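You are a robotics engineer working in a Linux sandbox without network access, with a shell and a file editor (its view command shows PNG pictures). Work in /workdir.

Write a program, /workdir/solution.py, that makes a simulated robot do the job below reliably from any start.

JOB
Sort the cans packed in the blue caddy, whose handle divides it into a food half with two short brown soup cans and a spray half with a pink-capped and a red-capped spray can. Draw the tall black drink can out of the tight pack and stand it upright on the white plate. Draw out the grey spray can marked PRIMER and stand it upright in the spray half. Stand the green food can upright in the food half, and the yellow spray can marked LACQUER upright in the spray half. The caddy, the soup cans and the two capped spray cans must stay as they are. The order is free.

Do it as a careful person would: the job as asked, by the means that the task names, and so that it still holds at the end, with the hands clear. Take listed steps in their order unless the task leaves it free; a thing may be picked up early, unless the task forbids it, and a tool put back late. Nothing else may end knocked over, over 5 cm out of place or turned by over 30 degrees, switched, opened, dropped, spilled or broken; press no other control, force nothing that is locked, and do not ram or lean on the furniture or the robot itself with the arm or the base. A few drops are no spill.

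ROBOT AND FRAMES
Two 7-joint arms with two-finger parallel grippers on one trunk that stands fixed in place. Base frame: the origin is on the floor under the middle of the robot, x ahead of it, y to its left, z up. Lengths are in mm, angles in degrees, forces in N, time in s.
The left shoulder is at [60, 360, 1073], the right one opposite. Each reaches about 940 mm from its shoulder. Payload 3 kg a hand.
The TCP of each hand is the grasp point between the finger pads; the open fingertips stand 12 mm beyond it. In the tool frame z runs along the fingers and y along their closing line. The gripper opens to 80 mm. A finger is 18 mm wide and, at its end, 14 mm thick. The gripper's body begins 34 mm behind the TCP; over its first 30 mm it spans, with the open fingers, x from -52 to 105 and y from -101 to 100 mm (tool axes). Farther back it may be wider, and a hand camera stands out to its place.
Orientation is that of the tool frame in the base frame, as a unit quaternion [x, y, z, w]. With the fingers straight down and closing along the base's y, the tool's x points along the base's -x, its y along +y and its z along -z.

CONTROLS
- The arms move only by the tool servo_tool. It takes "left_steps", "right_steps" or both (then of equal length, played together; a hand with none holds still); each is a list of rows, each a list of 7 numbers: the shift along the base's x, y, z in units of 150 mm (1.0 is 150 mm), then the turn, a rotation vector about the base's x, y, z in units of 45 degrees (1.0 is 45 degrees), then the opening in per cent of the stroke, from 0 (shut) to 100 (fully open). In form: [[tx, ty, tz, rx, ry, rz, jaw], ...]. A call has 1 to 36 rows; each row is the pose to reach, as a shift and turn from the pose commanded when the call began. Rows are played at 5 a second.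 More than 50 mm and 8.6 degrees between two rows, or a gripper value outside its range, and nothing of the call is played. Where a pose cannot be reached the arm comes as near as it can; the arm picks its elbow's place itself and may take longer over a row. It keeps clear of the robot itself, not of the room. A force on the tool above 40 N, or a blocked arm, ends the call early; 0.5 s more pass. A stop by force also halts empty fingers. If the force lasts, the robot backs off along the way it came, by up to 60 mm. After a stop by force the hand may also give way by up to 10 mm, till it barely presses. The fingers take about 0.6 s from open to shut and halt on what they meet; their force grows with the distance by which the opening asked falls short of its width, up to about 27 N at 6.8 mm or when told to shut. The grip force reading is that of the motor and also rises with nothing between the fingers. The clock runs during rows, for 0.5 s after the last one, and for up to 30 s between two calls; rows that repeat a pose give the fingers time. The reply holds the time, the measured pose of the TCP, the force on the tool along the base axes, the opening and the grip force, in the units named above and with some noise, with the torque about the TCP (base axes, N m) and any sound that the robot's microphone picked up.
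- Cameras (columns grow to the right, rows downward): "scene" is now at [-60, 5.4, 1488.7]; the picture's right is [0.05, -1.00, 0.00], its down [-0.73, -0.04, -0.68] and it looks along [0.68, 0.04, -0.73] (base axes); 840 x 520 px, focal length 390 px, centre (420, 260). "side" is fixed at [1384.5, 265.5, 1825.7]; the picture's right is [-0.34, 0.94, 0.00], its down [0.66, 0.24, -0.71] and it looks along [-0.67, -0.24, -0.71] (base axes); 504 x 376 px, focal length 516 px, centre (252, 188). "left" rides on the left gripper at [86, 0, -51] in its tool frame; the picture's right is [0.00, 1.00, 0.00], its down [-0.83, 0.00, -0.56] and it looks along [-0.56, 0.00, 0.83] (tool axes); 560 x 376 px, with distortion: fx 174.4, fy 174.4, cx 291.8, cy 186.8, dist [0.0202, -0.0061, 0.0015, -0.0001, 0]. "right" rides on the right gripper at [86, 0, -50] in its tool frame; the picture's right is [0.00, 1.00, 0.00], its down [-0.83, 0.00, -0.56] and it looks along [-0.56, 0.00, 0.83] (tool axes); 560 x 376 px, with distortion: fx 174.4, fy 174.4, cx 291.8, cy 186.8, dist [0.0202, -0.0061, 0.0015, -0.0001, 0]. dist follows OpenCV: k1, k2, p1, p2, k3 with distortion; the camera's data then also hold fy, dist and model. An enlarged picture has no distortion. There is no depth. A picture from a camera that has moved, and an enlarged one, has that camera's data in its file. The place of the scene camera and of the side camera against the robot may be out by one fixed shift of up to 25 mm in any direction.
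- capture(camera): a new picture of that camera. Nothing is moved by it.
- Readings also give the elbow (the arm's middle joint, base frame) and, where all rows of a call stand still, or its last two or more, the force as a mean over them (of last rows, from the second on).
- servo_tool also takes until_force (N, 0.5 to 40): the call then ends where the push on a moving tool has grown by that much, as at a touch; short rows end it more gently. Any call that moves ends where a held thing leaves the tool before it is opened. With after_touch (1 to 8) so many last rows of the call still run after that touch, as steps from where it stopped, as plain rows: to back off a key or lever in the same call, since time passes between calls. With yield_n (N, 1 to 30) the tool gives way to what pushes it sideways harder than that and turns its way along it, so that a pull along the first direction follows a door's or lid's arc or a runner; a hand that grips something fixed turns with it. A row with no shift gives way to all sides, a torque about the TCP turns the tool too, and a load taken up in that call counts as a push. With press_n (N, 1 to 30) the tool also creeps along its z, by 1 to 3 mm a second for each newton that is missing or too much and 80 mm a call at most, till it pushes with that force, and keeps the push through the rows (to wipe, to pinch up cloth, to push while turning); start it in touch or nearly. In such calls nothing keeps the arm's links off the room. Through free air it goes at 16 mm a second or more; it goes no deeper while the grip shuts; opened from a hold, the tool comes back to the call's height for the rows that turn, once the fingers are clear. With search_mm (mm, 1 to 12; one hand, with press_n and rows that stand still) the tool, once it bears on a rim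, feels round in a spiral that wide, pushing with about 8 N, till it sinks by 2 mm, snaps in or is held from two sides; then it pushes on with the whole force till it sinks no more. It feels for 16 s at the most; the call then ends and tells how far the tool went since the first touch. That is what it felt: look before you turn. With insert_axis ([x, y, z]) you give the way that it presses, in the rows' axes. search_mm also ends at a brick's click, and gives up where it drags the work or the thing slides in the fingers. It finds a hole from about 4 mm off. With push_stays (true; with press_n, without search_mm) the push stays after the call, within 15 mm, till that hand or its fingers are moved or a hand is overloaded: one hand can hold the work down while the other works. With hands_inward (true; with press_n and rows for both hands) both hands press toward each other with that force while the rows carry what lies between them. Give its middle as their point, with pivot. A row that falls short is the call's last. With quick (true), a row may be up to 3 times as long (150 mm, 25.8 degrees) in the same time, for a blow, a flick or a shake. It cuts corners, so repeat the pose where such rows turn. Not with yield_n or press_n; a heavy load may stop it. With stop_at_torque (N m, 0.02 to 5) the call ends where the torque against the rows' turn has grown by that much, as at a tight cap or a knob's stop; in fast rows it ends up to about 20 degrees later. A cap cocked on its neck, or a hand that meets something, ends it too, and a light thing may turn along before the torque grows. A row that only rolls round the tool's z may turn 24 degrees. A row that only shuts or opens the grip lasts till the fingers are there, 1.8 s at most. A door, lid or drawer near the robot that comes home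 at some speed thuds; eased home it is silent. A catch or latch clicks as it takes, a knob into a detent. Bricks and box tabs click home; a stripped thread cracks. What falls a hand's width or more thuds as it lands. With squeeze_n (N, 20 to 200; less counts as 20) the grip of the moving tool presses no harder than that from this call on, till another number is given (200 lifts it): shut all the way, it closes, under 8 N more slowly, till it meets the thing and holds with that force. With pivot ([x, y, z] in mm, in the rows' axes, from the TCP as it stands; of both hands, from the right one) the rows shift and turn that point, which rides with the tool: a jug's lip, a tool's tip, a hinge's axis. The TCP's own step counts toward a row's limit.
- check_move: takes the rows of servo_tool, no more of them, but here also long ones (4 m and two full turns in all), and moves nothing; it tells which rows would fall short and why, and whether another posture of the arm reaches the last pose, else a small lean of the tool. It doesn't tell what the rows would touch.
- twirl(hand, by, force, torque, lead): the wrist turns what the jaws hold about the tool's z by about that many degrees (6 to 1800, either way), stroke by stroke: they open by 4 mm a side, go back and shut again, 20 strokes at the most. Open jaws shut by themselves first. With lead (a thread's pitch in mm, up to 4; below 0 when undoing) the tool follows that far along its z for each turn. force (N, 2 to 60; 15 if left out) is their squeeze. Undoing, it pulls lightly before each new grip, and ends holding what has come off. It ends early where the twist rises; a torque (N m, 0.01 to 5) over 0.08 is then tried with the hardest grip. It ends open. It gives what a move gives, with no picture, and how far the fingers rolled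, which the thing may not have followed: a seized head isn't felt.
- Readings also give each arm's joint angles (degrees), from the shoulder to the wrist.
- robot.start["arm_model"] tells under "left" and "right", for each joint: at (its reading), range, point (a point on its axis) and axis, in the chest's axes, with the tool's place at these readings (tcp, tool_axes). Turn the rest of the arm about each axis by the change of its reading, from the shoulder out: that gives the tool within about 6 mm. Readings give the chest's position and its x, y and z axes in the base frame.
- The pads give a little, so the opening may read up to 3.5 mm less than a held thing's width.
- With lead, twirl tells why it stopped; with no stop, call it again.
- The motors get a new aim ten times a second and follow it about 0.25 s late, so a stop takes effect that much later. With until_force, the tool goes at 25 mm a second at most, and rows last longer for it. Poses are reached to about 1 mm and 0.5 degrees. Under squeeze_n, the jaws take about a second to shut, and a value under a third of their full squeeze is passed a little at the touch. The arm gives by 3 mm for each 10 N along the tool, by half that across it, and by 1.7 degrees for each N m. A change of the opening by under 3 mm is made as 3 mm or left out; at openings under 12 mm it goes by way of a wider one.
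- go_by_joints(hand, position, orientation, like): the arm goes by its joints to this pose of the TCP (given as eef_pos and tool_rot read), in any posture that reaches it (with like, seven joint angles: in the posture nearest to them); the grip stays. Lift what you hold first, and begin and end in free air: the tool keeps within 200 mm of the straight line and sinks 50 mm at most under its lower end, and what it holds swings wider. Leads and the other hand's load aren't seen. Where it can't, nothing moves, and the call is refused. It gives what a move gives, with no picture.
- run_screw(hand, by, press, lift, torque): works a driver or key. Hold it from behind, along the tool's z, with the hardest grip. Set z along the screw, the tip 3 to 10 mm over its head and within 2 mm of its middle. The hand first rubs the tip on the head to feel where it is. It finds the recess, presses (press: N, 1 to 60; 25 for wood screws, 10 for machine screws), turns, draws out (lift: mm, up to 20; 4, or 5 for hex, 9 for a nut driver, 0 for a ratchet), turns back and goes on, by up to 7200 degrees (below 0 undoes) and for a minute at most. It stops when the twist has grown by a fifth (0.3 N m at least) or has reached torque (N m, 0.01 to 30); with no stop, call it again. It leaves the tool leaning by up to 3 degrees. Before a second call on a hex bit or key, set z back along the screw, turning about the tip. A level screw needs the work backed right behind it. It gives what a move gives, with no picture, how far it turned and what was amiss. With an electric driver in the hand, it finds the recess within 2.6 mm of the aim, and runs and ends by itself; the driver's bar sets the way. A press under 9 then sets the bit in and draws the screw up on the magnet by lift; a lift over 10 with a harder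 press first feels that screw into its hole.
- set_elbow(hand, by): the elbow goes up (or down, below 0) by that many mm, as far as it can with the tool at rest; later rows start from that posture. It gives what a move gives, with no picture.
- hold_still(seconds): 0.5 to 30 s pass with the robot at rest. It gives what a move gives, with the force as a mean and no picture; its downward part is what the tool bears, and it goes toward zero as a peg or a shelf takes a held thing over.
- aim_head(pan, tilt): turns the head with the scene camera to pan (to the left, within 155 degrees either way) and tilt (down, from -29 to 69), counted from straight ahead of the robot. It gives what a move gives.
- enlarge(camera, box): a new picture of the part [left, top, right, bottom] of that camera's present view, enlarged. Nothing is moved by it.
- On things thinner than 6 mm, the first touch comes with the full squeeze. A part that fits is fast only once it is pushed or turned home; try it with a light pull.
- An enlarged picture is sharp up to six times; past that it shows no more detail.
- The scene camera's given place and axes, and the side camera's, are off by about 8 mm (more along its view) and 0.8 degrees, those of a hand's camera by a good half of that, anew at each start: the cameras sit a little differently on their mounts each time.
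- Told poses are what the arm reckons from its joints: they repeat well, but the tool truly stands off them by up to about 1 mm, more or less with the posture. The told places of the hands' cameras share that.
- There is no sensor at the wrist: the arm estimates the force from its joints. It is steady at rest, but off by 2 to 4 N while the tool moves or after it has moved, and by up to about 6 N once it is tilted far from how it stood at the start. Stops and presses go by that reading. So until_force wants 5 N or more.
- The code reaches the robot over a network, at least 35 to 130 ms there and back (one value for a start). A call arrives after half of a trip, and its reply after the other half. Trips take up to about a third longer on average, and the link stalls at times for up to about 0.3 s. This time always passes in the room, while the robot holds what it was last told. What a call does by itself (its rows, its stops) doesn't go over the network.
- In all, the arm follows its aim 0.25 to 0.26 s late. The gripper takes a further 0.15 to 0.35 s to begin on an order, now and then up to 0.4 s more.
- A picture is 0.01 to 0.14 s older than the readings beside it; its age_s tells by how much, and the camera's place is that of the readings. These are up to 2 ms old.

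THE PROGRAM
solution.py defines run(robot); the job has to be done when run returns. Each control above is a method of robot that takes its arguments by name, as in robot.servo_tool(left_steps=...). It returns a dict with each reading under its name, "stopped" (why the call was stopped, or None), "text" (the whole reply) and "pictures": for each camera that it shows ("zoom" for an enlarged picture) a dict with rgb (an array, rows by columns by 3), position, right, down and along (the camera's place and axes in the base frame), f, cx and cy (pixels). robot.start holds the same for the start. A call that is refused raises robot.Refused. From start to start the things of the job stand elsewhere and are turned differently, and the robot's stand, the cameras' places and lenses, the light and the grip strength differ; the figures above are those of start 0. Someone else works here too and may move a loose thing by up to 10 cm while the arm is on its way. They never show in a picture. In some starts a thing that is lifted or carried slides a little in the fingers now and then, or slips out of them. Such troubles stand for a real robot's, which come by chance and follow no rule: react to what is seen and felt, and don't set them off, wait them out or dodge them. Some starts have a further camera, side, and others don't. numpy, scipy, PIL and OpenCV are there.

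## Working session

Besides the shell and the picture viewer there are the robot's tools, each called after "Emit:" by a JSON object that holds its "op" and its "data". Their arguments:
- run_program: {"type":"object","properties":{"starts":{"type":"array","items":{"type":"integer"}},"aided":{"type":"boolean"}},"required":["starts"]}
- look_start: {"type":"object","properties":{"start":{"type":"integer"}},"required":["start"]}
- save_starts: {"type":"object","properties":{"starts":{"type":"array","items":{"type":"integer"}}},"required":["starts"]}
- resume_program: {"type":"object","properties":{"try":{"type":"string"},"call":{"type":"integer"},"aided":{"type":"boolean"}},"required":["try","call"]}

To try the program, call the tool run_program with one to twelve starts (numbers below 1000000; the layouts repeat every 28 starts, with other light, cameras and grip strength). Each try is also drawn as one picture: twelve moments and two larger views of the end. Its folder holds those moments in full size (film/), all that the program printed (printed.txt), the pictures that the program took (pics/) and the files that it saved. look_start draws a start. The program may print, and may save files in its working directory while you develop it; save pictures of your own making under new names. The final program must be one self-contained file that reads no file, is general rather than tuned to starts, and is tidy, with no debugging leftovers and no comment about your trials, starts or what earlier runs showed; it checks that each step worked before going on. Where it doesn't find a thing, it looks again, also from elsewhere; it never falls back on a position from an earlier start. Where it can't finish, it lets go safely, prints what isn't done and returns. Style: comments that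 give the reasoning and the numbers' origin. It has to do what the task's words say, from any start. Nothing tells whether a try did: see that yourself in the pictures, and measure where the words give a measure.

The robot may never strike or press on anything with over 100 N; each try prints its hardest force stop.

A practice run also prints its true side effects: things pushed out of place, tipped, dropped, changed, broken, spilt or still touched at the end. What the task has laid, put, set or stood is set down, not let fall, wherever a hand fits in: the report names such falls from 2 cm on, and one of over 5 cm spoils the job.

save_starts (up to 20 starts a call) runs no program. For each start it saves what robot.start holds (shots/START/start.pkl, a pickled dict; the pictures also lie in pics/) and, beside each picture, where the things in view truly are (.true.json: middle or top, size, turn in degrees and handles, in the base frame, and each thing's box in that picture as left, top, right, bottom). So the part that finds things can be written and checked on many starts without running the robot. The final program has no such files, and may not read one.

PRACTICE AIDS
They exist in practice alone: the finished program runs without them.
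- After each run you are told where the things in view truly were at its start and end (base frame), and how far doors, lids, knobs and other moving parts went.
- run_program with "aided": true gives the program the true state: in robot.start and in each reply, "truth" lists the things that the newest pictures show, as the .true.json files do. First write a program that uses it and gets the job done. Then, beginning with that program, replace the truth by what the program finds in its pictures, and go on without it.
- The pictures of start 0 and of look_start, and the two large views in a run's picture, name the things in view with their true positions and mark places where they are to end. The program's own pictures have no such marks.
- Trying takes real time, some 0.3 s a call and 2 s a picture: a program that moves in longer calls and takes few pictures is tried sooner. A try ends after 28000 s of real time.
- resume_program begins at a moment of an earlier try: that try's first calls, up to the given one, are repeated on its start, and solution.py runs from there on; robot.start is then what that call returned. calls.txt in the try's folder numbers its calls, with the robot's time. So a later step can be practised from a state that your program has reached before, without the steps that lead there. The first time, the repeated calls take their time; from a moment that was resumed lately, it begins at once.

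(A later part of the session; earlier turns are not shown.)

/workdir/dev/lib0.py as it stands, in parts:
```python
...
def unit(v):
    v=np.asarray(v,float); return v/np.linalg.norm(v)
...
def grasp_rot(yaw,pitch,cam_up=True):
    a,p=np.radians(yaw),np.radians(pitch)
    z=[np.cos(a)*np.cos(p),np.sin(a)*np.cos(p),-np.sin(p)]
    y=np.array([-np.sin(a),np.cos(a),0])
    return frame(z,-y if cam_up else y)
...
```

View /workdir/v/m1.png

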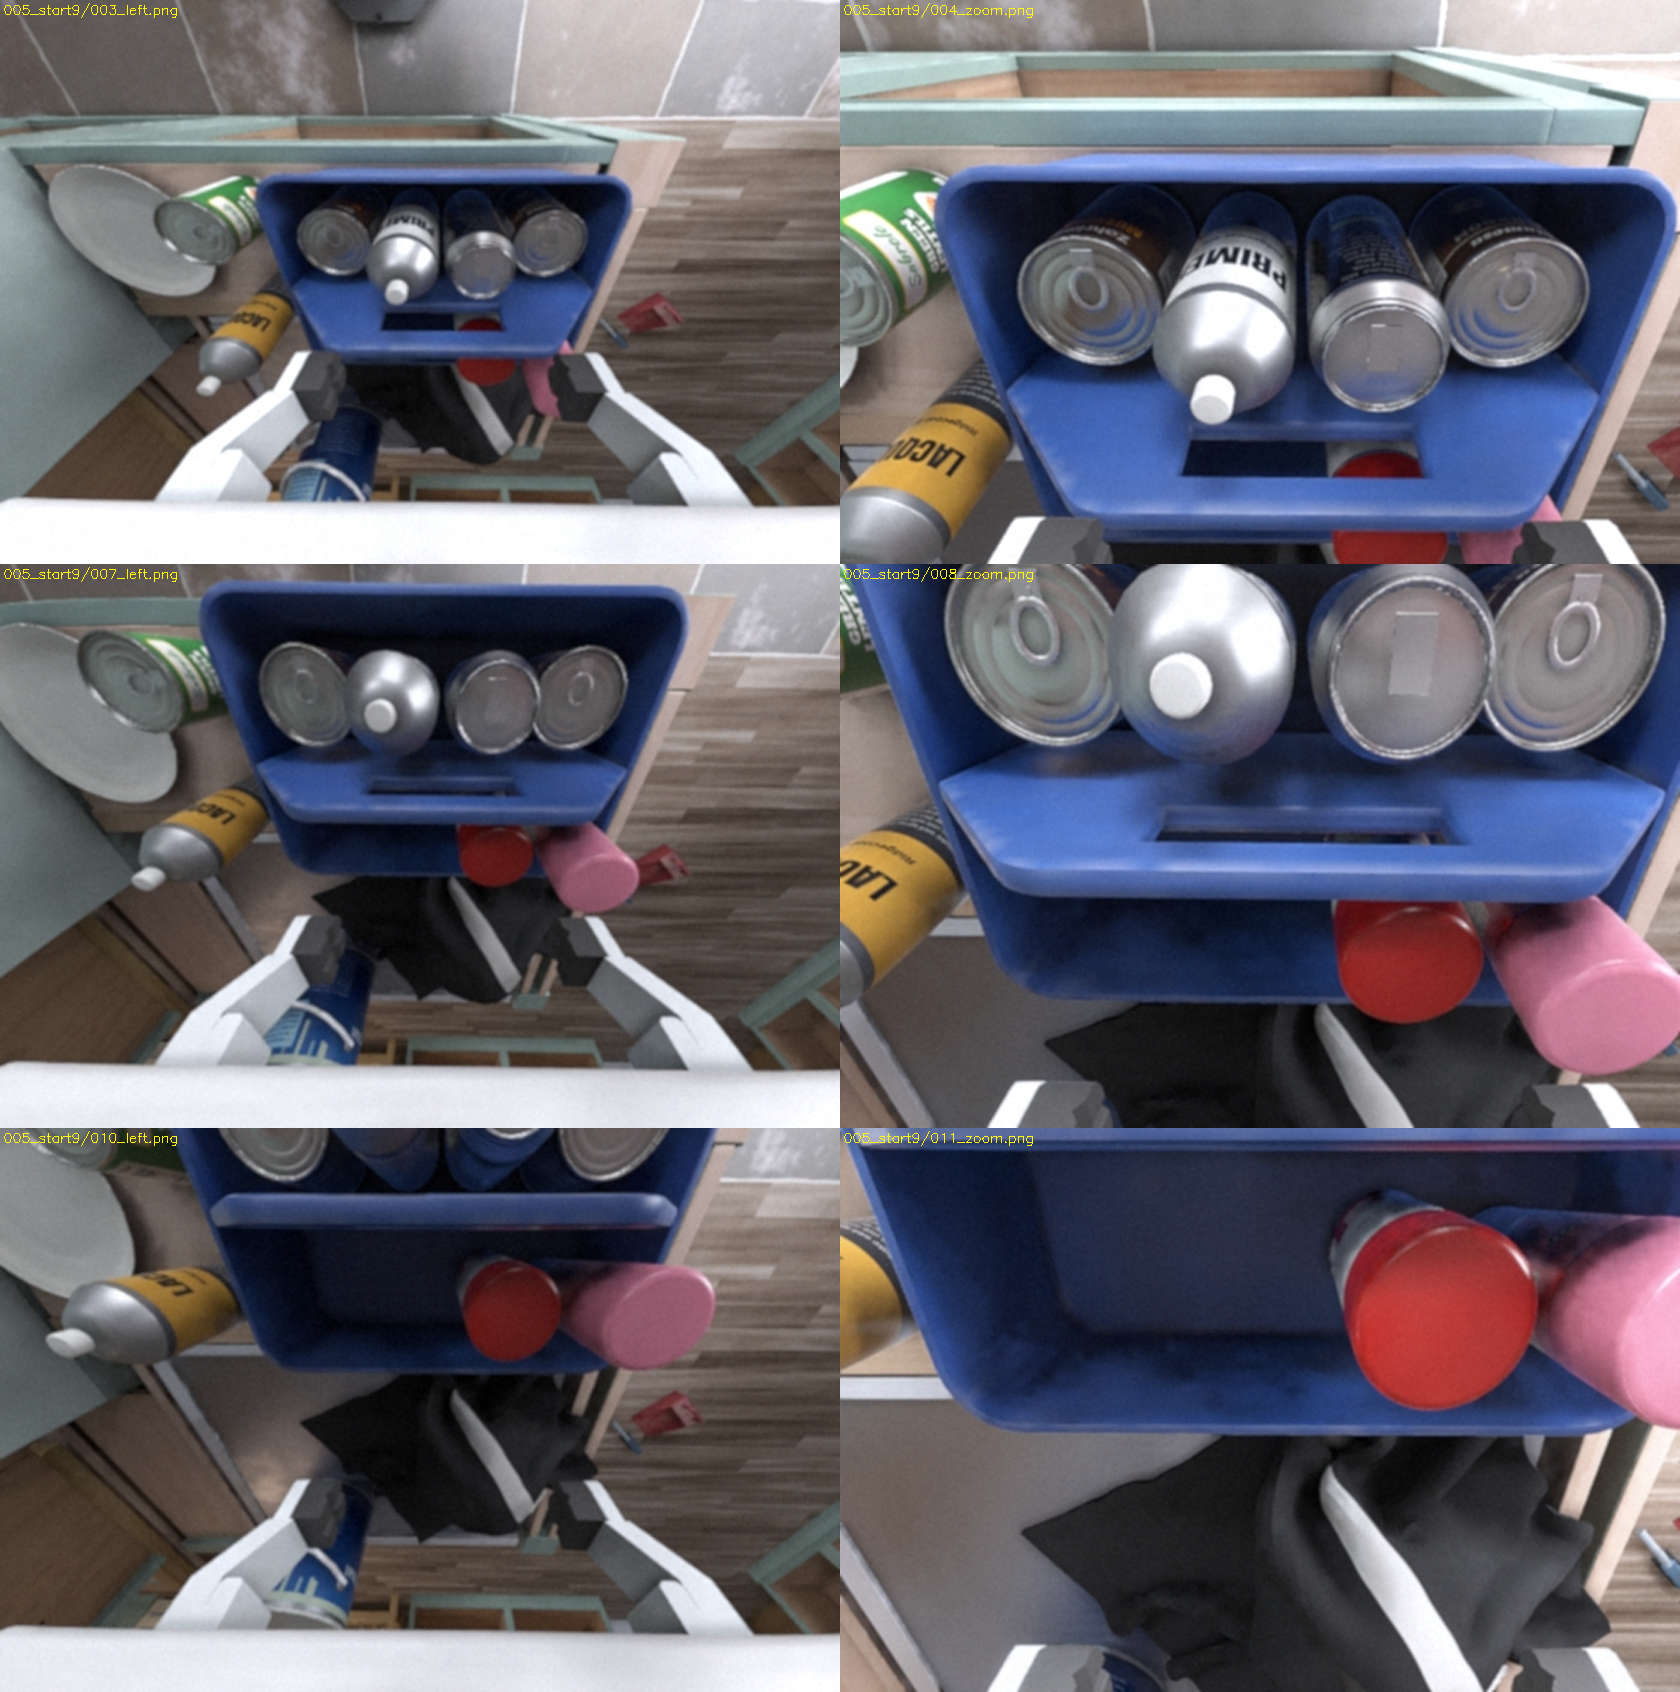

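```bash
cd /workdir; cat > dev/geo.py <<'E'
import numpy as np,sys
sys.path.insert(0,'/workdir/dev')
from lib0 import *
def boxpts(x,y,z,st=4):
    ax=[np.linspace(a,b,max(2,int(np.ceil((b-a)/st))+1)) for a,b in(x,y,z)]
    G=np.stack(np.meshgrid(*ax,indexing='ij'),-1); m=np.ones(G.shape[:3],bool); m[1:-1,1:-1,1:-1]=False
    return G[m]
def hand(w,st=4):
    P={}
    f=[]
    for s in(1,-1):
        for z in np.linspace(-34,11.7,14):
            o=np.interp(z,[-34,-23,-6,12],[24,24,13.3,13.3]); i=np.interp(z,[-34,-23,-6.1,-6,12],[11,11,7,0,0]); h=np.interp(z,[-34,-23,-6,12],[10.5,10.5,9,9])
            f.append(boxpts((-h,h),(w/2+i,w/2+o),(z,z+.01),st)*[1,s,1])
    P['finger']=np.vstack(f)
    b=[boxpts((-15,15),(-94,94),(-34,-33.99),st)]
    for z in np.arange(-37,-125,-st):
        h=np.interp(-z,[34,38,65,90,125],[15,17,21,24,30]); y=np.interp(-z,[34,44,100,125],[94,101,101,92])
        q=boxpts((-h,h),(-y,y),(z,z+.01),st); b.append(q[(abs(q[:,0])>h-.1)|(abs(q[:,1])>y-.1)])
    P['body']=np.vstack(b)
    P['box']=boxpts((-52,-31),(-15,15),(-85,-45),st)
    c=boxpts((-11,11),(-12,12),(-11,11),st); a=np.radians(-34); c=c@Rot.from_euler('y',a).as_matrix().T+[91,0,-65]
    t=np.linspace(0,1,18)[:,None]; s=np.array([22,0,-100])*(1-t)+np.array([85,0,-70])*t
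    P['cam']=np.vstack([c]+[s+[0,dy,dz] for dy in(-4,4) for dz in(-5,5)])
    a=np.linspace(0,2*np.pi,40)
    P['wrist']=np.vstack([np.c_[r*np.cos(a),r*np.sin(a),0*a+z] for z,r in[(-100,32),(-110,44),(-125,46),(-150,46),(-175,50),(-210,55)]])
    return P
SPRAY=np.array([(0,0),(32,0),(32,160.2),(19.5,179),(8,184),(8,200),(0,200)],float)
DRINK=np.array([(0,0),(33,0),(33,152),(29,160),(29,166),(0,166)],float)
TIN=np.array([(0,0),(37.5,0),(37.5,110),(0,110)],float)
def polysd(q,poly):
    d=np.full(len(q),1e9); ins=np.zeros(len(q),bool)
    for a,b in zip(poly,np.roll(poly,-1,0)):
        e=b-a; t=np.clip((q-a)@e/(e@e),0,1)
        if not(a[0]==0 and b[0]==0): d=np.minimum(d,np.linalg.norm(q-a-t[:,None]*e,axis=1))
        if a[1]!=b[1]: ins^=((a[1]>q[:,1])!=(b[1]>q[:,1]))&(q[:,0]<a[0]+(q[:,1]-a[1])*e[0]/e[1])
    return np.where(ins,-d,d)
def can(P,foot,prof): return polysd(np.c_[np.hypot(P[:,0]-foot[0],P[:,1]-foot[1]),P[:,2]-foot[2]],prof)
def caddy(P):
    x,y,z=abs(P[:,0]),abs(P[:,1]),P[:,2]
    t=np.clip((z-843)/114,0,1); r=25
    def rr(hx,hy):
        a,b=x-hx+r,y-hy+r; return np.hypot(np.maximum(a,0),np.maximum(b,0))+np.minimum(np.maximum(a,b),0)-r
    d=np.maximum(-rr(108.5+14*t,158+14*t),rr(114+16*t,164+16*t)); dz=z-957.5
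    wall=np.where((d>0)&(dz>0),np.hypot(d,dz),np.maximum(d,dz))
    dp=np.maximum(np.maximum(z-1050.5,(z-1031-1.23*(117.5-y))/1.585),y-177); dx=x-7
    div=np.where((dp>0)&(dx>0),np.hypot(dp,dx),np.maximum(dp,dx))
    return wall,div
CANS=dict(soupR=((-59,-113,843),TIN),soupL=((-58,113,843),TIN),primer=((-59,-36,843),SPRAY),drink=((-58,36,843),DRINK),
  red=((59,49,843),np.array([(0,0),(33,0),(33,177),(0,177)],float)),pink=((52,116,843),np.array([(0,0),(30,0),(30,221),(0,221)],float)))
def clear(H,p,R,cans,target=None):
    o={}
    for k,q in H.items():
        P=q@R.T+p; w,d=caddy(P); o[k+'-wall']=w.min(); o[k+'-div']=d.min()
        for n,(f,pr) in cans.items():
            if n==target and k=='finger': continue
            o[k+'-'+n]=can(P,f,pr).min()
    return o
def worst(o,n=3): return ' '.join(f'{k}:{v:.1f}' for k,v in sorted(o.items(),key=lambda t:t[1])[:n])
def pose(foot,h,yaw,pitch,up,a=3):
    R=grasp_rot(yaw,pitch,up); return np.array(foot,float)+[0,0,h]-a*R[:,2],R
E
cat > dev/s1.py <<'E'
from geo import *
H=hand(78,5)
def table(name,foot,cans,hs,yaws,pitches,H,ups=(True,False),As=(3,)):
    print('==',name); res=[]
    for up in ups:
      for p in pitches:
        row=[]
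        for yaw in yaws:
            for h in hs:
              for a in As:
                o=clear(H,*pose(foot,h,yaw,p,up,a),cans,name); row.append((min(o.values()),yaw,h,a,o))
        for h in hs:
            b=max([r for r in row if r[2]==h],key=lambda r:r[0]); print('up' if up else 'dn',p,'h',h,'a',b[3],'yaw',b[1],worst(b[4]))
table('primer',CANS['primer'][0],CANS,[150,140,130],[-45,-40,-35,-30,25,30,35,40,45],[10,20,30,40,50],H,(True,),(4,6))
c={k:v for k,v in CANS.items() if k!='primer'}
table('drink',CANS['drink'][0],c,[145,135],[0,10,20,30,40],[30,45,60,75],H,As=(4,))
E
cd dev; python3 s1.py
```

```text
== primer
up 10 h 150 a 4 yaw 45 box-wall:-2.1 box-soupR:2.0 body-primer:4.7
up 10 h 140 a 4 yaw 45 box-wall:-3.2 box-soupR:2.0 body-primer:3.0
up 10 h 130 a 6 yaw 35 box-wall:-3.5 finger-drink:2.5 body-primer:4.8
up 20 h 150 a 6 yaw 45 box-wall:6.6 body-primer:6.6 body-div:8.5
up 20 h 140 a 6 yaw 45 box-wall:-0.8 body-primer:3.4 box-soupR:3.5
up 20 h 130 a 6 yaw 30 box-wall:-3.2 finger-drink:-3.0 body-primer:0.4
up 30 h 150 a 6 yaw 40 finger-drink:5.5 body-primer:7.3 finger-div:11.1
up 30 h 140 a 6 yaw 40 body-primer:2.4 finger-drink:4.7 box-wall:6.0
up 30 h 130 a 6 yaw 40 body-primer:-2.5 box-wall:-1.5 finger-drink:4.7
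up 40 h 150 a 6 yaw 40 finger-drink:4.1 body-primer:6.4 body-div:8.1
up 40 h 140 a 6 yaw 40 body-primer:0.2 finger-drink:4.0 body-div:7.3
up 40 h 130 a 6 yaw 30 body-primer:-5.3 finger-drink:-4.6 box-wall:8.4
up 50 h 150 a 6 yaw 40 body-div:2.7 finger-drink:3.5 body-primer:5.4
up 50 h 140 a 6 yaw 35 body-primer:-2.3 finger-drink:-0.9 body-div:9.3
up 50 h 130 a 6 yaw 30 body-primer:-9.2 finger-drink:-5.0 finger-soupR:9.9
== drink
up 30 h 145 a 4 yaw 10 body-drink:2.7 box-wall:10.0 finger-soupL:23.4
up 30 h 135 a 4 yaw 20 body-drink:-1.1 box-wall:-0.0 finger-soupL:13.4
up 45 h 145 a 4 yaw 30 body-drink:2.7 finger-div:14.6 body-div:17.9
up 45 h 135 a 4 yaw 20 body-drink:-2.1 finger-soupL:13.2 box-wall:18.4
up 60 h 145 a 4 yaw 20 body-drink:5.3 finger-div:22.2 box-drink:23.1
up 60 h 135 a 4 yaw 10 body-drink:-1.3 finger-soupL:13.8 box-drink:20.9
up 75 h 145 a 4 yaw 0 body-drink:11.8 cam-div:17.0 box-drink:22.8
up 75 h 135 a 4 yaw 0 body-drink:1.8 cam-div:7.5 finger-soupL:15.2
dn 30 h 145 a 4 yaw 10 body-drink:2.7 cam-wall:19.7 finger-soupL:23.4
dn 30 h 135 a 4 yaw 20 body-drink:-1.1 finger-soupL:13.4 cam-wall:14.8
dn 45 h 145 a 4 yaw 30 body-drink:2.7 cam-wall:12.6 finger-div:14.6
dn 45 h 135 a 4 yaw 20 body-drink:-2.1 finger-soupL:13.2 cam-wall:20.3
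dn 60 h 145 a 4 yaw 20 body-drink:5.3 finger-div:22.2 finger-soupL:23.8
dn 60 h 135 a 4 yaw 10 body-drink:-1.3 finger-soupL:13.8 box-drink:26.9
dn 75 h 145 a 4 yaw 0 body-drink:11.8 box-div:13.5 finger-soupL:25.2
dn 75 h 135 a 4 yaw 0 body-drink:1.8 box-div:13.5 finger-soupL:15.2
```

```bash
cd /workdir/dev; cat > s2.py <<'E'
exec(open('s1.py').read().split("table('primer'")[0])
table('primer',CANS['primer'][0],CANS,[152,148],[35,40,45,50],[10,20,30,35,40,45],H,(False,),(5,))
H2=hand(72,5)
for y in(-110,-118):
  c={k:v for k,v in CANS.items() if k!='primer'}; c['new']=((71,y,843),SPRAY); print('y',y)
  table('new',c['new'][0],c,[150],[80,85,90,95,100,105],[20,30,35,40,45],H2,(True,False),(5,))
E
python3 s2.py
cat > ik.py <<'E'
import pickle,numpy as np,sys
from geo import *
from scipy.optimize import least_squares
st=pickle.load(open('/workdir/shots/0/start.pkl','rb'))
class Model:
    def __init__(s,side):
        m=st['arm_model'][side]; s.at=np.array(m['at']); s.rng=np.array(m['range']); s.pt=np.array(m['point'])+[0,0,1073]
        s.ax=np.array([unit(a) for a in m['axis']]); s.tcp=np.array(m['tcp'])+[0,0,1073]; s.R0=np.array(m['tool_axes']).T
    def fk(s,q,full=False):
        Rs=Rot.from_rotvec(s.ax*np.radians(q-s.at)[:,None]).as_matrix(); R=np.eye(3); t=np.zeros(3); pts=[];axs=[]
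        for i in range(7):
            pts.append(R@s.pt[i]+t); axs.append(R@s.ax[i]); t=R@(s.pt[i]-Rs[i]@s.pt[i])+t; R=R@Rs[i]
        return (R@s.tcp+t,R@s.R0)+((np.array(pts),np.array(axs)) if full else ())
    def ik(s,p,R,q0,n=80):
        q=np.array(q0,float); mid=s.rng.mean(1)
        for k in range(n):
            t,Q,pts,axs=s.fk(q,True); e=np.r_[p-t,300*Rot.from_matrix(R@Q.T).as_rotvec()]
            if np.linalg.norm(e)<.05: break
            J=np.vstack([np.cross(axs,t-pts).T,300*axs.T])
            dq=np.degrees(J.T@np.linalg.solve(J@J.T+400*np.eye(6),e)); dq*=min(1,10/abs(dq).max())
            q=np.clip(q+dq,s.rng[:,0]+1,s.rng[:,1]-1)
        return q,np.linalg.norm(e)
if __name__=='__main__':
  M=Model('right')
  for C in[(620,140),(720,190),(720,240)]:
    C=np.array([*C,0])
    for up in(True,False):
      for name,foot,yaw,p in[('primer',(-59,-36,843),40,30),('slot',(71,-116,843),90,30),('slot',(71,-116,843),90,40),('lacq',(95,-252,839),20,30)]:
        o=[]
        for j7 in ([-170,110] if up else [0]):
            q,e=M.ik(*pose(C+foot,150,yaw,p,up,5),[25,20,10,90,0,40,j7]); o.append(f'{np.round(q).astype(int)} e{e:.0f}')
        print(C[:2],'up' if up else 'dn',name,p,*o)
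E
python3 ik.py
```

```text
== primer
dn 10 h 152 a 5 yaw 35 cam-wall:-3.3 finger-drink:3.0 body-primer:6.4
dn 10 h 148 a 5 yaw 50 cam-wall:-3.1 cam-soupR:1.6 body-div:3.0
dn 20 h 152 a 5 yaw 45 cam-wall:-3.3 body-primer:6.4 body-div:7.8
dn 20 h 148 a 5 yaw 40 cam-wall:-3.3 body-primer:4.8 finger-drink:5.2
dn 30 h 152 a 5 yaw 35 cam-wall:0.6 finger-drink:1.4 body-primer:7.3
dn 30 h 148 a 5 yaw 35 finger-drink:-0.4 cam-wall:0.8 body-primer:5.2
dn 35 h 152 a 5 yaw 35 finger-drink:0.7 cam-wall:3.0 body-primer:7.6
dn 35 h 148 a 5 yaw 35 finger-drink:-1.0 cam-wall:3.0 body-primer:5.3
dn 40 h 152 a 5 yaw 40 cam-wall:0.7 finger-drink:4.0 body-primer:6.9
dn 40 h 148 a 5 yaw 40 cam-wall:0.1 finger-drink:3.2 body-primer:4.2
dn 45 h 152 a 5 yaw 40 finger-drink:3.4 body-div:5.2 body-primer:6.1
dn 45 h 148 a 5 yaw 40 finger-drink:3.0 body-primer:3.7 body-div:4.6
y -110
== new
up 20 h 150 a 5 yaw 95 box-wall:3.7 body-new:5.6 finger-div:6.6
up 30 h 150 a 5 yaw 100 body-new:6.3 finger-div:10.5 body-div:15.5
up 35 h 150 a 5 yaw 95 body-new:6.4 finger-div:6.6 body-div:12.6
up 40 h 150 a 5 yaw 95 body-new:5.4 finger-div:6.1 body-div:13.4
up 45 h 150 a 5 yaw 105 body-new:4.9 finger-div:11.9 body-div:20.9
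dn 20 h 150 a 5 yaw 100 body-new:5.6 finger-div:10.3 body-div:11.4
dn 30 h 150 a 5 yaw 100 body-new:6.3 finger-div:10.5 body-div:15.5
dn 35 h 150 a 5 yaw 95 body-new:6.4 finger-div:6.6 body-div:12.6
dn 40 h 150 a 5 yaw 95 body-new:5.4 finger-div:6.1 box-new:11.9
dn 45 h 150 a 5 yaw 105 body-new:4.9 box-new:9.1 finger-div:11.9
y -118
== new
up 20 h 150 a 5 yaw 90 finger-div:4.0 box-wall:4.7 body-new:5.6
up 30 h 150 a 5 yaw 100 body-new:6.3 finger-div:13.1 box-wall:15.9
up 35 h 150 a 5 yaw 95 body-new:6.4 finger-div:9.5 body-div:18.8
up 40 h 150 a 5 yaw 95 body-new:5.4 finger-div:8.8 body-div:19.5
up 45 h 150 a 5 yaw 105 body-new:4.9 finger-div:13.5 finger-wall:24.6
dn 20 h 150 a 5 yaw 100 body-new:5.6 finger-div:12.2 body-div:17.5
dn 30 h 150 a 5 yaw 100 body-new:6.3 finger-div:13.1 box-new:18.1
dn 35 h 150 a 5 yaw 95 body-new:6.4 finger-div:9.5 box-new:14.8
dn 40 h 150 a 5 yaw 95 body-new:5.4 finger-div:8.8 box-new:11.9
dn 45 h 150 a 5 yaw 105 body-new:4.9 box-new:9.1 finger-div:13.5
[620 140] up primer 30 [  58   25  -16  128   -1  -32 -172] e3 [ -2  42  62 123  39 -32 118] e80
[620 140] up slot 30 [ -36   98   97   96  -66   48 -208] e70 [-4 36 33 96 58 44 69] e0
[620 140] up slot 40 [ -33   98   99   93  -72   57 -208] e47 [ 1 34 28 95 48 43 79] e0
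[620 140] up lacq 30 [  31   28  -13  124   -6  -32 -170] e0 [-22  43  59 119  38 -32 118] e57
[620 140] dn primer 30 [ 53  25 -10 128   2 -32   4] e4
[620 140] dn slot 30 [ -17   43   50   98   43   37 -105] e0
[620 140] dn slot 40 [-10  38  42  96  36  38 -95] e0
[620 140] dn lacq 30 [ 26  27  -6 124  -2 -32   4] e0
[720 190] up primer 30 [  46   38   -8  103   -9  -22 -168] e0 [ 19  45  38  96  46 -27 118] e0
[720 190] up slot 30 [ -11   98  112   60  -68   60 -208] e140 [ 6 59 30 59 40 51 86] e0
[720 190] up slot 40 [  -7   98  112   53  -74   67 -208] e122 [11 58 25 55 32 54 95] e0
[720 190] up lacq 30 [  28   42   -9   98   -8  -19 -167] e0 [  7  46  30  89  50 -23 118] e0
[720 190] dn primer 30 [ 44  38  -5 103  -4 -21   7] e0
[720 190] dn slot 30 [ -1  64  45  60  24  47 -88] e0
[720 190] dn slot 40 [  4  61  38  56  18  52 -80] e0
[720 190] dn lacq 30 [ 26  42  -7  98  -3 -19   7] e0
[720 240] up primer 30 [  53   44  -15   94  -12  -17 -158] e0 [ 37  46  20  84  56 -20 118] e0
[720 240] up slot 30 [   0   98  116   47  -69   60 -208] e151 [13 66 30 46 36 52 92] e0
[720 240] up slot 40 [   4   94  107   37  -66   65 -208] e151 [ 18  68  24  37  27  58 102] e0
[720 240] up lacq 30 [  37   46  -18   92  -10  -16 -158] e0 [ 24  48  13  81  61 -18 118] e0
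[720 240] dn primer 30 [ 52  43 -13  94  -7 -17  16] e0
[720 240] dn slot 30 [  7  70  45  47  19  49 -83] e0
[720 240] dn slot 40 [ 13  70  37  38  14  56 -75] e0
[720 240] dn lacq 30 [ 36  45 -16  92  -5 -16  17] e0
```

```bash
cd /workdir; cat > dev/aided.py <<'E'
import numpy as np, pickle, cv2
from scipy.spatial.transform import Rotation as Rot
UP=np.array([0,0,1.])
def unit(v):
    v=np.asarray(v,float); return v/np.linalg.norm(v,axis=-1,keepdims=True)
def tool_axes(yaw,pitch):
    a,p=np.radians(yaw),np.radians(pitch)
    z=np.array([np.cos(a)*np.cos(p),np.sin(a)*np.cos(p),-np.sin(p)]); y=np.array([-np.sin(a),np.cos(a),0])
    return np.column_stack([np.cross(y,z),y,z])
def boxpts(x,y,z,st=6):
    ax=[np.linspace(a,b,int(np.ceil((b-a)/st))+1) for a,b in(x,y,z)]
    G=np.stack(np.meshgrid(*ax,indexing='ij'),-1); m=np.ones(G.shape[:3],bool); m[1:-1,1:-1,1:-1]=False
    return G[m]
def fingers(w):
    f=[boxpts((-h,h),(w/2+i,w/2+o),(z,z),10) for z,i,o,h in[(11.7,0,13.3,9),(3,0,13.3,9),(-6,0,13.3,9),(-14,9,18,10),(-23,11,24,10.5),(-34,11,24,10.5)]]
    f=np.vstack(f); return np.vstack([f,f*[1,-1,1]])
def body():
    b=[boxpts((-15,15),(-94,94),(-34,-34),7)]
    for z,h,y in[(-38,17,98),(-48,19,101),(-60,21,101),(-75,22,101),(-90,24,101),(-105,27,101),(-125,30,92)]:
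        q=boxpts((-h,h),(-y,y),(z,z),10); b.append(q[(abs(q[:,0])>h-.1)|(abs(q[:,1])>y-.1)])
    b.append(boxpts((-52,-31),(-15,15),(-85,-45),10))
    b.append(boxpts((-12,12),(-12,12),(-12,12),8)@Rot.from_euler('y',-34,degrees=True).as_matrix().T+[91,0,-65])
    b.append(np.linspace([22,0,-95],[80,0,-67],8))
    a=np.linspace(0,2*np.pi,20)
    b+=[np.c_[r*np.cos(a),r*np.sin(a),0*a+z] for z,r in[(-110,44),(-135,46),(-160,48),(-185,52),(-210,55)]]
    return np.vstack(b)
BODY=body()
SPRAY=np.array([(32,0),(32,160.2),(19.5,179),(8,184),(8,200),(0,200)],float)
DRINK=np.array([(33,0),(33,152),(29,160),(29,166),(0,166)],float)
TIN=np.array([(37.5,0),(37.5,110),(0,110)],float)
RED=np.array([(33,0),(33,177),(0,177)],float); PINK=np.array([(32,0),(32,221),(0,221)],float)
PLATE=np.array([(100,0),(100,20),(0,20)],float)
def can_dist(P,foot,prof):
    q=np.stack([np.hypot(P[...,0]-foot[0],P[...,1]-foot[1]),P[...,2]-foot[2]],-1); d=np.full(q.shape[:-1],1e9)
    for a,b in zip(prof[:-1],prof[1:]):
        e=b-a; t=np.clip((q-a)@e/(e@e),0,1); d=np.minimum(d,np.linalg.norm(q-a-t[...,None]*e,axis=-1))
    return np.where(q[...,0]<np.interp(q[...,1],prof[:-1,1],prof[:-1,0],right=0),-d,d)
def caddy_dist(P):
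    x,y,z=abs(P[...,0]),abs(P[...,1]),P[...,2]
    t=np.clip((z-4)/114,0,1); r=25
    def rr(hx,hy):
        a,b=x-hx+r,y-hy+r; return np.hypot(np.maximum(a,0),np.maximum(b,0))+np.minimum(np.maximum(a,b),0)-r
    def both(a,b): return np.where((a>0)&(b>0),np.hypot(a,b),np.maximum(a,b))
    wall=both(np.maximum(-rr(108.5+14*t,158+14*t),rr(114+16*t,164+16*t)),z-118.5)
    div=both(np.maximum(np.maximum(z-211.5,(z-192-1.23*(117.5-y))/1.585),y-177),x-7)
    return np.minimum(wall,div)
LOG=[]
SHAPES=dict(primer=SPRAY,lacquer=SPRAY,drink=DRINK,green=TIN,soupR=TIN,soupL=TIN,red=RED,pink=PINK,plate=PLATE)
class World:
    def __init__(s): s.at={}; s.C=None; s.yaw=0
    @property
    def Rc(s): return Rot.from_euler('z',s.yaw,degrees=True).as_matrix()
    def place(s,q): return s.C+s.Rc@np.asarray(q,float)
    def dist(s,P,skip=()):
        d=np.minimum(caddy_dist((P-s.C)@s.Rc),P[...,2]-s.C[2])
        for n,f in s.at.items():
            if n not in skip: d=np.minimum(d,can_dist(P,f,SHAPES[n]))
        return np.minimum(d,P[...,1]-(s.at['plate'][1]-100))
    def update(s,r):
        N={'primer spray can':'primer','lacquer spray can':'lacquer','drink can':'drink','can of green lentils':'green','side plate':'plate'}
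        for t in r['truth']:
            if t['name']=='carry caddy': s.C=np.array([*t['centre'][:2],839.3]); s.yaw=t['yaw']+90
            if t['name'] in N: s.at[N[t['name']]]=np.array([*t['centre'][:2],t['foot_top_z'][0]+.3])
        for n,q in dict(soupR=(-59,-113,4),soupL=(-58,113,4),red=(59,49,4),pink=(52,116,4)).items(): s.at[n]=s.place(q)
class Arm:
    def __init__(s,robot,side,shared): s.robot,s.side,s.sh=robot,side,shared; s.jaw=100; s.held=None
    def g(s,k): return np.array(s.sh['r'][s.side+'_'+k])
    @property
    def p(s): return s.g('eef_pos')
    @property
    def R(s): return Rot.from_quat(s.g('tool_rot')).as_matrix()
    def row(s,p,R): return [float(v) for v in(*((p-s.p)/150),*(Rot.from_matrix(R@s.R.T).as_rotvec(degrees=True)/45),s.jaw)]
    def play(s,rows,**kw):
        r=s.robot.servo_tool(**{s.side+'_steps':rows},**kw); s.sh['r']=r
        if r['stopped']: print('  STOP',r['time_s'],r['stopped'][:150])
        if s.held: s.track(r)
        return r['stopped']
    def track(s,r):
        N={'primer':'primer spray can','lacquer':'lacquer spray can','drink':'drink can','green':'can of green lentils'}
        for t in r['truth']:
            if t['name']==N[s.held]: print('   hold',s.held,r['time_s'],'rel',np.round(t['centre']-s.p,0),'tilt',t['tilt'],'foot',t['foot_top_z'][0],'w',s.g('gripper_width'),'ff',s.g('finger_force'),'F',s.g('wrist_force'))
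    def go(s,p=None,R=None,step=30,turn=7,**kw):
        p=s.p if p is None else np.asarray(p,float); R=s.R if R is None else R
        while True:
            w=np.array(s.row(p,R)); n=max(1,int(np.ceil(max(np.linalg.norm(w[:3])*150/step,np.linalg.norm(w[3:6])*45/turn))))
            rows=[[float(v) for v in(*(w[:6]*min(i,n)/n),s.jaw)] for i in range(1,n+2)]
            st=s.play(rows[:36],**kw)
            if st or len(rows)<=36: break
        e=np.linalg.norm(s.p-p); a=np.degrees(Rot.from_matrix(R@s.R.T).magnitude())
        if not st and(e>3 or a>2): print('  SHORT',np.round(e,1),np.round(a,1),s.g('joint angles'))
        return st
    def grip(s,w,rows=5,**kw):
        s.jaw=w/.8; return s.play([[0,0,0,0,0,0,float(s.jaw)]]*rows,**kw)
    def reaches(s,poses):
        t=s.robot.check_move(**{s.side+'_steps':[s.row(*q) for q in poses]})['text']
        return 'short' not in t
    def look(s,tag,W,zoom=None):
        r=s.robot.capture(camera=s.side); c=r['pictures'][s.side]; W.update(r)
        LOG.append(dict(tag=tag,side=s.side,pic=c,p=s.p,R=s.R,w=float(s.g('gripper_width')),truth=r['truth'],t=s.sh['r']['time_s'],q=s.g('joint angles')))
def gpose(foot,h,yaw,pitch,a):
    R=tool_axes(yaw,pitch); return foot+h*UP-a*R[:,2],R
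def clearance(W,name,p,R,w,backs=(0,20,40)):
    F=fingers(w); d=[]
    for b in backs:
        q=p-b*R[:,2]; d+=[W.dist(F@R.T+q,(name,)).min(),W.dist(BODY@R.T+q,(name,)).min()]
    return min(d)
GR=dict(primer=(152,5,77),lacquer=(152,5,80),drink=(143,4,80),green=(92,3,80))
def plan(W,A,name,yaws,pitches,pref):
    h,a,w=GR[name]; c=[]
    for pitch in pitches:
        for yaw in yaws:
            p,R=gpose(W.at[name],h,yaw,pitch,a); k=clearance(W,name,p,R,w); c.append((min(k,15)-.02*abs(yaw-pref)-.1*abs(pitch-pitches[0]),k,yaw,pitch))
    for sc,k,yaw,pitch in sorted(c,reverse=True):
        p,R=gpose(W.at[name],h,yaw,pitch,a)
        if A.reaches([(p-60*R[:,2]+60*UP,R),(p-60*R[:,2],R),(p,R),(p+140*UP,R)]):
            print(name,'plan',yaw,pitch,round(k,1)); return yaw,pitch
        print('unreach',yaw,pitch)
def pick(W,A,name,yaws,pitches,pref):
    h,a,w=GR[name]
    while True:
        f=W.at[name].copy(); yaw,pitch=plan(W,A,name,yaws,pitches,pref); p,R=gpose(f,h,yaw,pitch,a); A.jaw=w/.8
        pre=p-60*R[:,2]; hov=np.array([*pre[:2],1140])
        A.go([*A.p[:2],max(A.p[2],1140)]); A.go(hov,R); A.look(name+'_hover',W)
        if np.linalg.norm(W.at[name]-f)>3: print('MOVED at hover',name,W.at[name]-f); continue
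        A.go(pre,R); A.look(name+'_pre',W)
        if np.linalg.norm(W.at[name]-f)>3: print('MOVED at pre',name,W.at[name]-f); continue
        A.go(p,R,step=5,until_force=6); A.look(name+'_at',W)
        if np.linalg.norm(W.at[name]-f)>3: print('MOVED at grasp',name,W.at[name]-f); A.go(pre,R); continue
        A.held=name; A.grip(0,6,squeeze_n=200); return yaw,pitch
def setdown(W,A,name,foot,h,yaw,pitch,a,w,back=60):
    p,R=gpose(foot,h,yaw,pitch,a); A.go(p+12*UP,R,step=15); A.look(name+'_low',W)
    st=A.go(p-12*UP,R,step=1.5,until_force=5); print(name,'touch at',np.round(A.p-p,1),st is not None)
    A.grip(w); A.held=None; A.look(name+'_set',W); A.go(A.p-back*R[:,2],R,step=15); A.look(name+'_back',W); A.go([*A.p[:2],1140],R)
def main(robot):
    sh={'r':robot.start}; L,Rr=Arm(robot,'left',sh),Arm(robot,'right',sh); W=World(); W.update(robot.start)
    down=tool_axes(0,90); C=W.C*[1,1,0]
    parkL=np.array([400,420,1250.]); parkR=np.array([330,C[1]-400,1250.])
    for A in(L,Rr): A.go([*A.p[:2],1200],down)
    Rr.go(parkR,down)
    for q,yaw,pitch in[((-40,60,1200),0,90),((-20,0,1180),-70,90),((-60,-120,1180),-30,80),((-80,0,1180),-10,55),((-20,20,1180),60,90),((40,-20,1170),0,90)]:
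        L.go(C+q,tool_axes(yaw,pitch)); L.look('cal',W)
    L.go(parkL,down)
    for q,yaw,pitch in[((-40,-330,1200),0,90),((-20,-300,1180),-60,90),((-80,-240,1180),10,55),((-20,-220,1180),80,90),((-60,-80,1180),30,80),((0,-250,1170),0,90)]:
        Rr.go(C+q,tool_axes(yaw,pitch)); Rr.look('cal',W)
    def to_slot(name,yaw,pitch,lift):
        h,a,w=GR[name]; R=tool_axes(yaw,pitch); p=Rr.p
        for dz in(10,40,lift): Rr.go(p+dz*UP,R,step=15)
        Rr.look(name+'_held',W)
        slot=W.place((71,-114,4))
        q,R=gpose(slot,h,50,pitch,a); Rr.go([*q[:2],Rr.p[2]],R,step=20); Rr.go(q+135*UP,R,step=20); Rr.look(name+'_over',W)
        q,R=gpose(slot,h,95,pitch,a); Rr.go(q+75*UP,R,step=15,turn=5)
        setdown(W,Rr,name,slot,h,95,pitch,a,72,30)
    yaw,pitch=pick(W,Rr,'lacquer',range(-30,91,10),[45],30); to_slot('lacquer',yaw,pitch,145)
    Rr.go(C+(-100,-300,1200),tool_axes(20,70)); Rr.go(parkR,down)
    # shift along
    f=W.at['lacquer']; p,R=gpose(f,157,0,85,12); L.jaw=100
    L.go([*p[:2],1140],R); L.look('pinch_hover',W); L.go(p+35*UP,R); L.look('pinch_pre',W); L.go(p,R,step=4,until_force=5); L.look('pinch_at',W)
    L.held='lacquer'; L.grip(0,6); L.go(L.p+4*UP,R,step=2)
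    q,R=gpose(W.place((68,-30,4)),157,0,85,12); L.go(q+4*UP,R,step=8)
    st=L.go(q-6*UP,R,step=1,until_force=5); print('pinch touch',L.p-q); L.grip(80); L.held=None; L.go([*q[:2],1140],R); L.look('pinch_done',W); L.go(parkL,down)
    Rr.go(C+(-100,-200,1200),tool_axes(20,70))
    yaw,pitch=pick(W,Rr,'primer',range(34,50,2),[45],40); to_slot('primer',yaw,pitch,230)
    yaw,pitch=pick(W,Rr,'drink',range(0,50,5),[60],30)
    h,a,w=GR['drink']; p=Rr.p; R=Rr.R
    for dz in(10,40,145): Rr.go(p+dz*UP,R,step=15)
    Rr.look('drink_held',W)
    Rr.go(Rr.p+[0,-250,0],tool_axes(0,pitch),step=20); Rr.look('drink_way',W)
    while True:
        f=W.at['plate']+9*UP; q,R=gpose(f,h,-35,pitch,a); Rr.go([*q[:2],Rr.p[2]],R,step=20); Rr.go(q+50*UP,R,step=20); Rr.look('drink_over',W)
        if np.linalg.norm(W.at['plate']+9*UP-f)<4: break
        print('MOVED plate',W.at['plate']+9*UP-f); Rr.go(q+140*UP)
    setdown(W,Rr,'drink',f,h,-35,pitch,a,80); Rr.go(C+(-100,-300,1200),tool_axes(0,80)); Rr.look('plate_done',W); Rr.go(parkR,down)
    yaw,pitch=pick(W,L,'green',range(-100,61,10),[85,75],-30)
    h,a,w=GR['green']; p=L.p; R=L.R
    for dz in(10,40,150): L.go(p+dz*UP,R,step=15)
    L.look('green_held',W)
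    f=W.place((-63,0,4)); q,R=gpose(f,h,0,pitch,a)
    L.go([q[0],L.p[1]+30,L.p[2]],R,step=20); L.go([*q[:2],L.p[2]],R,step=20); L.look('green_over',W)
    setdown(W,L,'green',f,h,0,pitch,a,80,100); L.go(C+(-30,0,1200),down); L.look('end',W); L.go(parkL,down)
def run(robot):
    try: main(robot)
    finally: pickle.dump(LOG,open('log.pkl','wb'))
E
cp dev/aided.py solution.py
```

```text
(no output)
```

Emit:
{"op": "run_program", "data": {"starts": [0], "aided": true}}

```text
start 0: the program ran to its end; ended at 231 s after 152 calls; force stops 3, the hardest at 50 N; side effects: lacquer can tipped; primer can was dropped, not set down; picture: runs/006_start0/film.png
truly, at the start (base frame, mm): drink can middle [612.0, 226.0, 926.0], turned -90.0 degrees; side plate middle [611.0, -248.0, 849.0], turned -87.0 degrees; primer spray can middle [611.0, 154.0, 934.0], turned -90.0 degrees; can of green lentils middle [600.0, -60.0, 894.0], turned -90.0 degrees; lacquer spray can middle [694.0, -66.0, 930.0], turned -111.0 degrees; lid middle [721.0, 306.0, 1035.0], turned -90.0 degrees; primer can button middle [611.0, 154.0, 1037.0], slid to -0.0 (shut 0.0, open 4.0); lid middle [728.0, 240.0, 997.0], turned -90.0 degrees; can of soup middle [612.0, 303.0, 898.0], turned -90.0 degrees; air freshener can middle [727.0, 309.0, 943.0], turned -90.0 degrees; penetrating oil can middle [729.0, 240.0, 925.0], turned -90.0 degrees; carry caddy middle [670.0, 190.0, 945.0], turned -90.0 degrees; lacquer can button middle [694.0, -66.0, 1032.0], slid to -0.0 (shut 0.0, open 4.0); can of soup middle [611.0, 77.0, 898.0], turned -90.0 degrees
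truly, at the end (base frame, mm): drink can middle [611.0, -248.0, 928.0], turned -152.0 degrees; side plate middle [611.0, -248.0, 849.0], turned -87.0 degrees; primer spray can middle [742.0, 60.0, 934.0], turned -51.0 degrees; can of green lentils middle [609.0, 190.0, 898.0], turned -20.0 degrees; lacquer spray can middle [754.0, 183.0, 930.0], turned -53.0 degrees; lid middle [722.0, 317.0, 1034.0], turned -90.0 degrees; can of soup middle [612.0, 303.0, 898.0], turned -89.0 degrees; lid middle [711.0, 256.0, 996.0], turned -83.0 degrees
truly, parts that move: primer can button slides from 0 (shut) to 4 (open) mm: -0 at the start, -0 to 0.2 on the way, -0 at the end; lacquer can button slides from 0 (shut) to 4 (open) mm: -0 at the start, -0 to -0 on the way, -0 at the end; paint tin handle turns from 0 (shut) to 205 (open) degrees: -0 at the start, -0 to -0 on the way, -0 at the end
ed; the commanded pose now lies on the row's line, as far along as 
   hold primer 144.9 rel [  4.  26. -48.] tilt 19 foot 915.0 w 63.0 ff 25.7 F [-0.2  0.8 -2.9]
primer touch at [ 3.  -6.3 65.7] True
   hold primer 146.8 rel [  -2.   -8. -131.] tilt 1 foot 843.0 w 72.0 ff 0.1 F [-1.2  0.7  1.7]
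drink plan 25 60 16.3
   hold drink 161.7 rel [  1.   0. -64.] tilt 0 foot 843.0 w 65.2 ff 26.6 F [1.4 1.4 2.2]
   hold drink 162.7 rel [  2.   1. -64.] tilt 0 foot 853.0 w 65.2 ff 26.8 F [ 1.3  0.2 -4. ]
   hold drink 164.1 rel [  2.   0. -64.] tilt 0 foot 883.0 w 65.2 ff 27.5 F [ 0.9  0.2 -4.4]
   hold drink 166.5 rel [  1.   1. -64.] tilt 0 foot 989.0 w 65.2 ff 27.3 F [ 0.6  0.7 -3.3]
   hold drink 170.0 rel [  2.   0. -64.] tilt 0 foot 988.0 w 65.2 ff 26.8 F [ 0.9 -0.5 -4.5]
   hold drink 173.3 rel [  1.  -2. -64.] tilt 0 foot 988.0 w 65.2 ff 27.2 F [ 2.3 -0.3 -4.9]
   hold drink 175.2 rel [  2.  -1. -66.] tilt 1 foot 895.0 w 65.0 ff 26.3 F [ 2.7 -0.5 -5.3]
   hold drink 176.8 rel [  1.  -1. -67.] tilt 0 foot 857.0 w 65.0 ff 26.8 F [ 1.2 -1.2 -3.9]
  STOP 179.9 stopped in row 12 (right hand): the force on the tool changed by as much as was asked; the commanded pose now lies on the row's line, as far along as 
   hold drink 179.9 rel [  1.  -1. -66.] tilt 0 foot 845.0 w 65.0 ff 26.5 F [ 0.  -1.4 -2.5]
drink touch at [ 0.2 -0.3 -0.3] True
   hold drink 181.9 rel [  1.  -1. -66.] tilt 0 foot 845.0 w 80.1 ff 0.1 F [ 0.5 -0.5  0.9]
green plan -70 85 16.4
   hold green 203.5 rel [  1.   1. -41.] tilt 0 foot 839.0 w 75.0 ff 27.7 F [1.3 1.4 4.4]
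   hold green 204.5 rel [  1.   1. -41.] tilt 0 foot 848.0 w 75.0 ff 26.9 F [ 0.  -1.2 -4.9]
   hold green 206.1 rel [  0.   1. -41.] tilt 0 foot 879.0 w 75.0 ff 27.0 F [ 0.8  0.7 -4. ]
   hold green 208.5 rel [  0.   1. -41.] tilt 0 foot 989.0 w 75.0 ff 27.4 F [ 1.4  0.9 -3.7]
   hold green 211.4 rel [ -0.   0. -41.] tilt 0 foot 989.0 w 75.0 ff 26.1 F [ 0.8 -1.8 -4.5]
   hold green 214.6 rel [ -0.   0. -41.] tilt 0 foot 989.0 w 75.0 ff 27.2 F [ 2.4  0.1 -5.2]
   hold green 217.3 rel [ -0.   1. -41.] tilt 0 foot 854.0 w 75.0 ff 26.8 F [ 2.1 -0.1 -2. ]
  STOP 220.1 stopped in row 10 (left hand): the force on the tool changed by as much as was asked; the commanded pose now lies on the row's line, as far along as t
   hold green 220.1 rel [ -0.  -0. -41.] tilt 0 foot 843.0 w 75.0 ff 26.9 F [ 0.4 -1.5 -0.2]
green touch at [0.4 0.2 0.7] True
   hold green 222.1 rel [ -0.  -0. -41.] tilt 0 foot 843.0 w 80.1 ff 0.0 F [ 0.4 -1.6  2.4]
```

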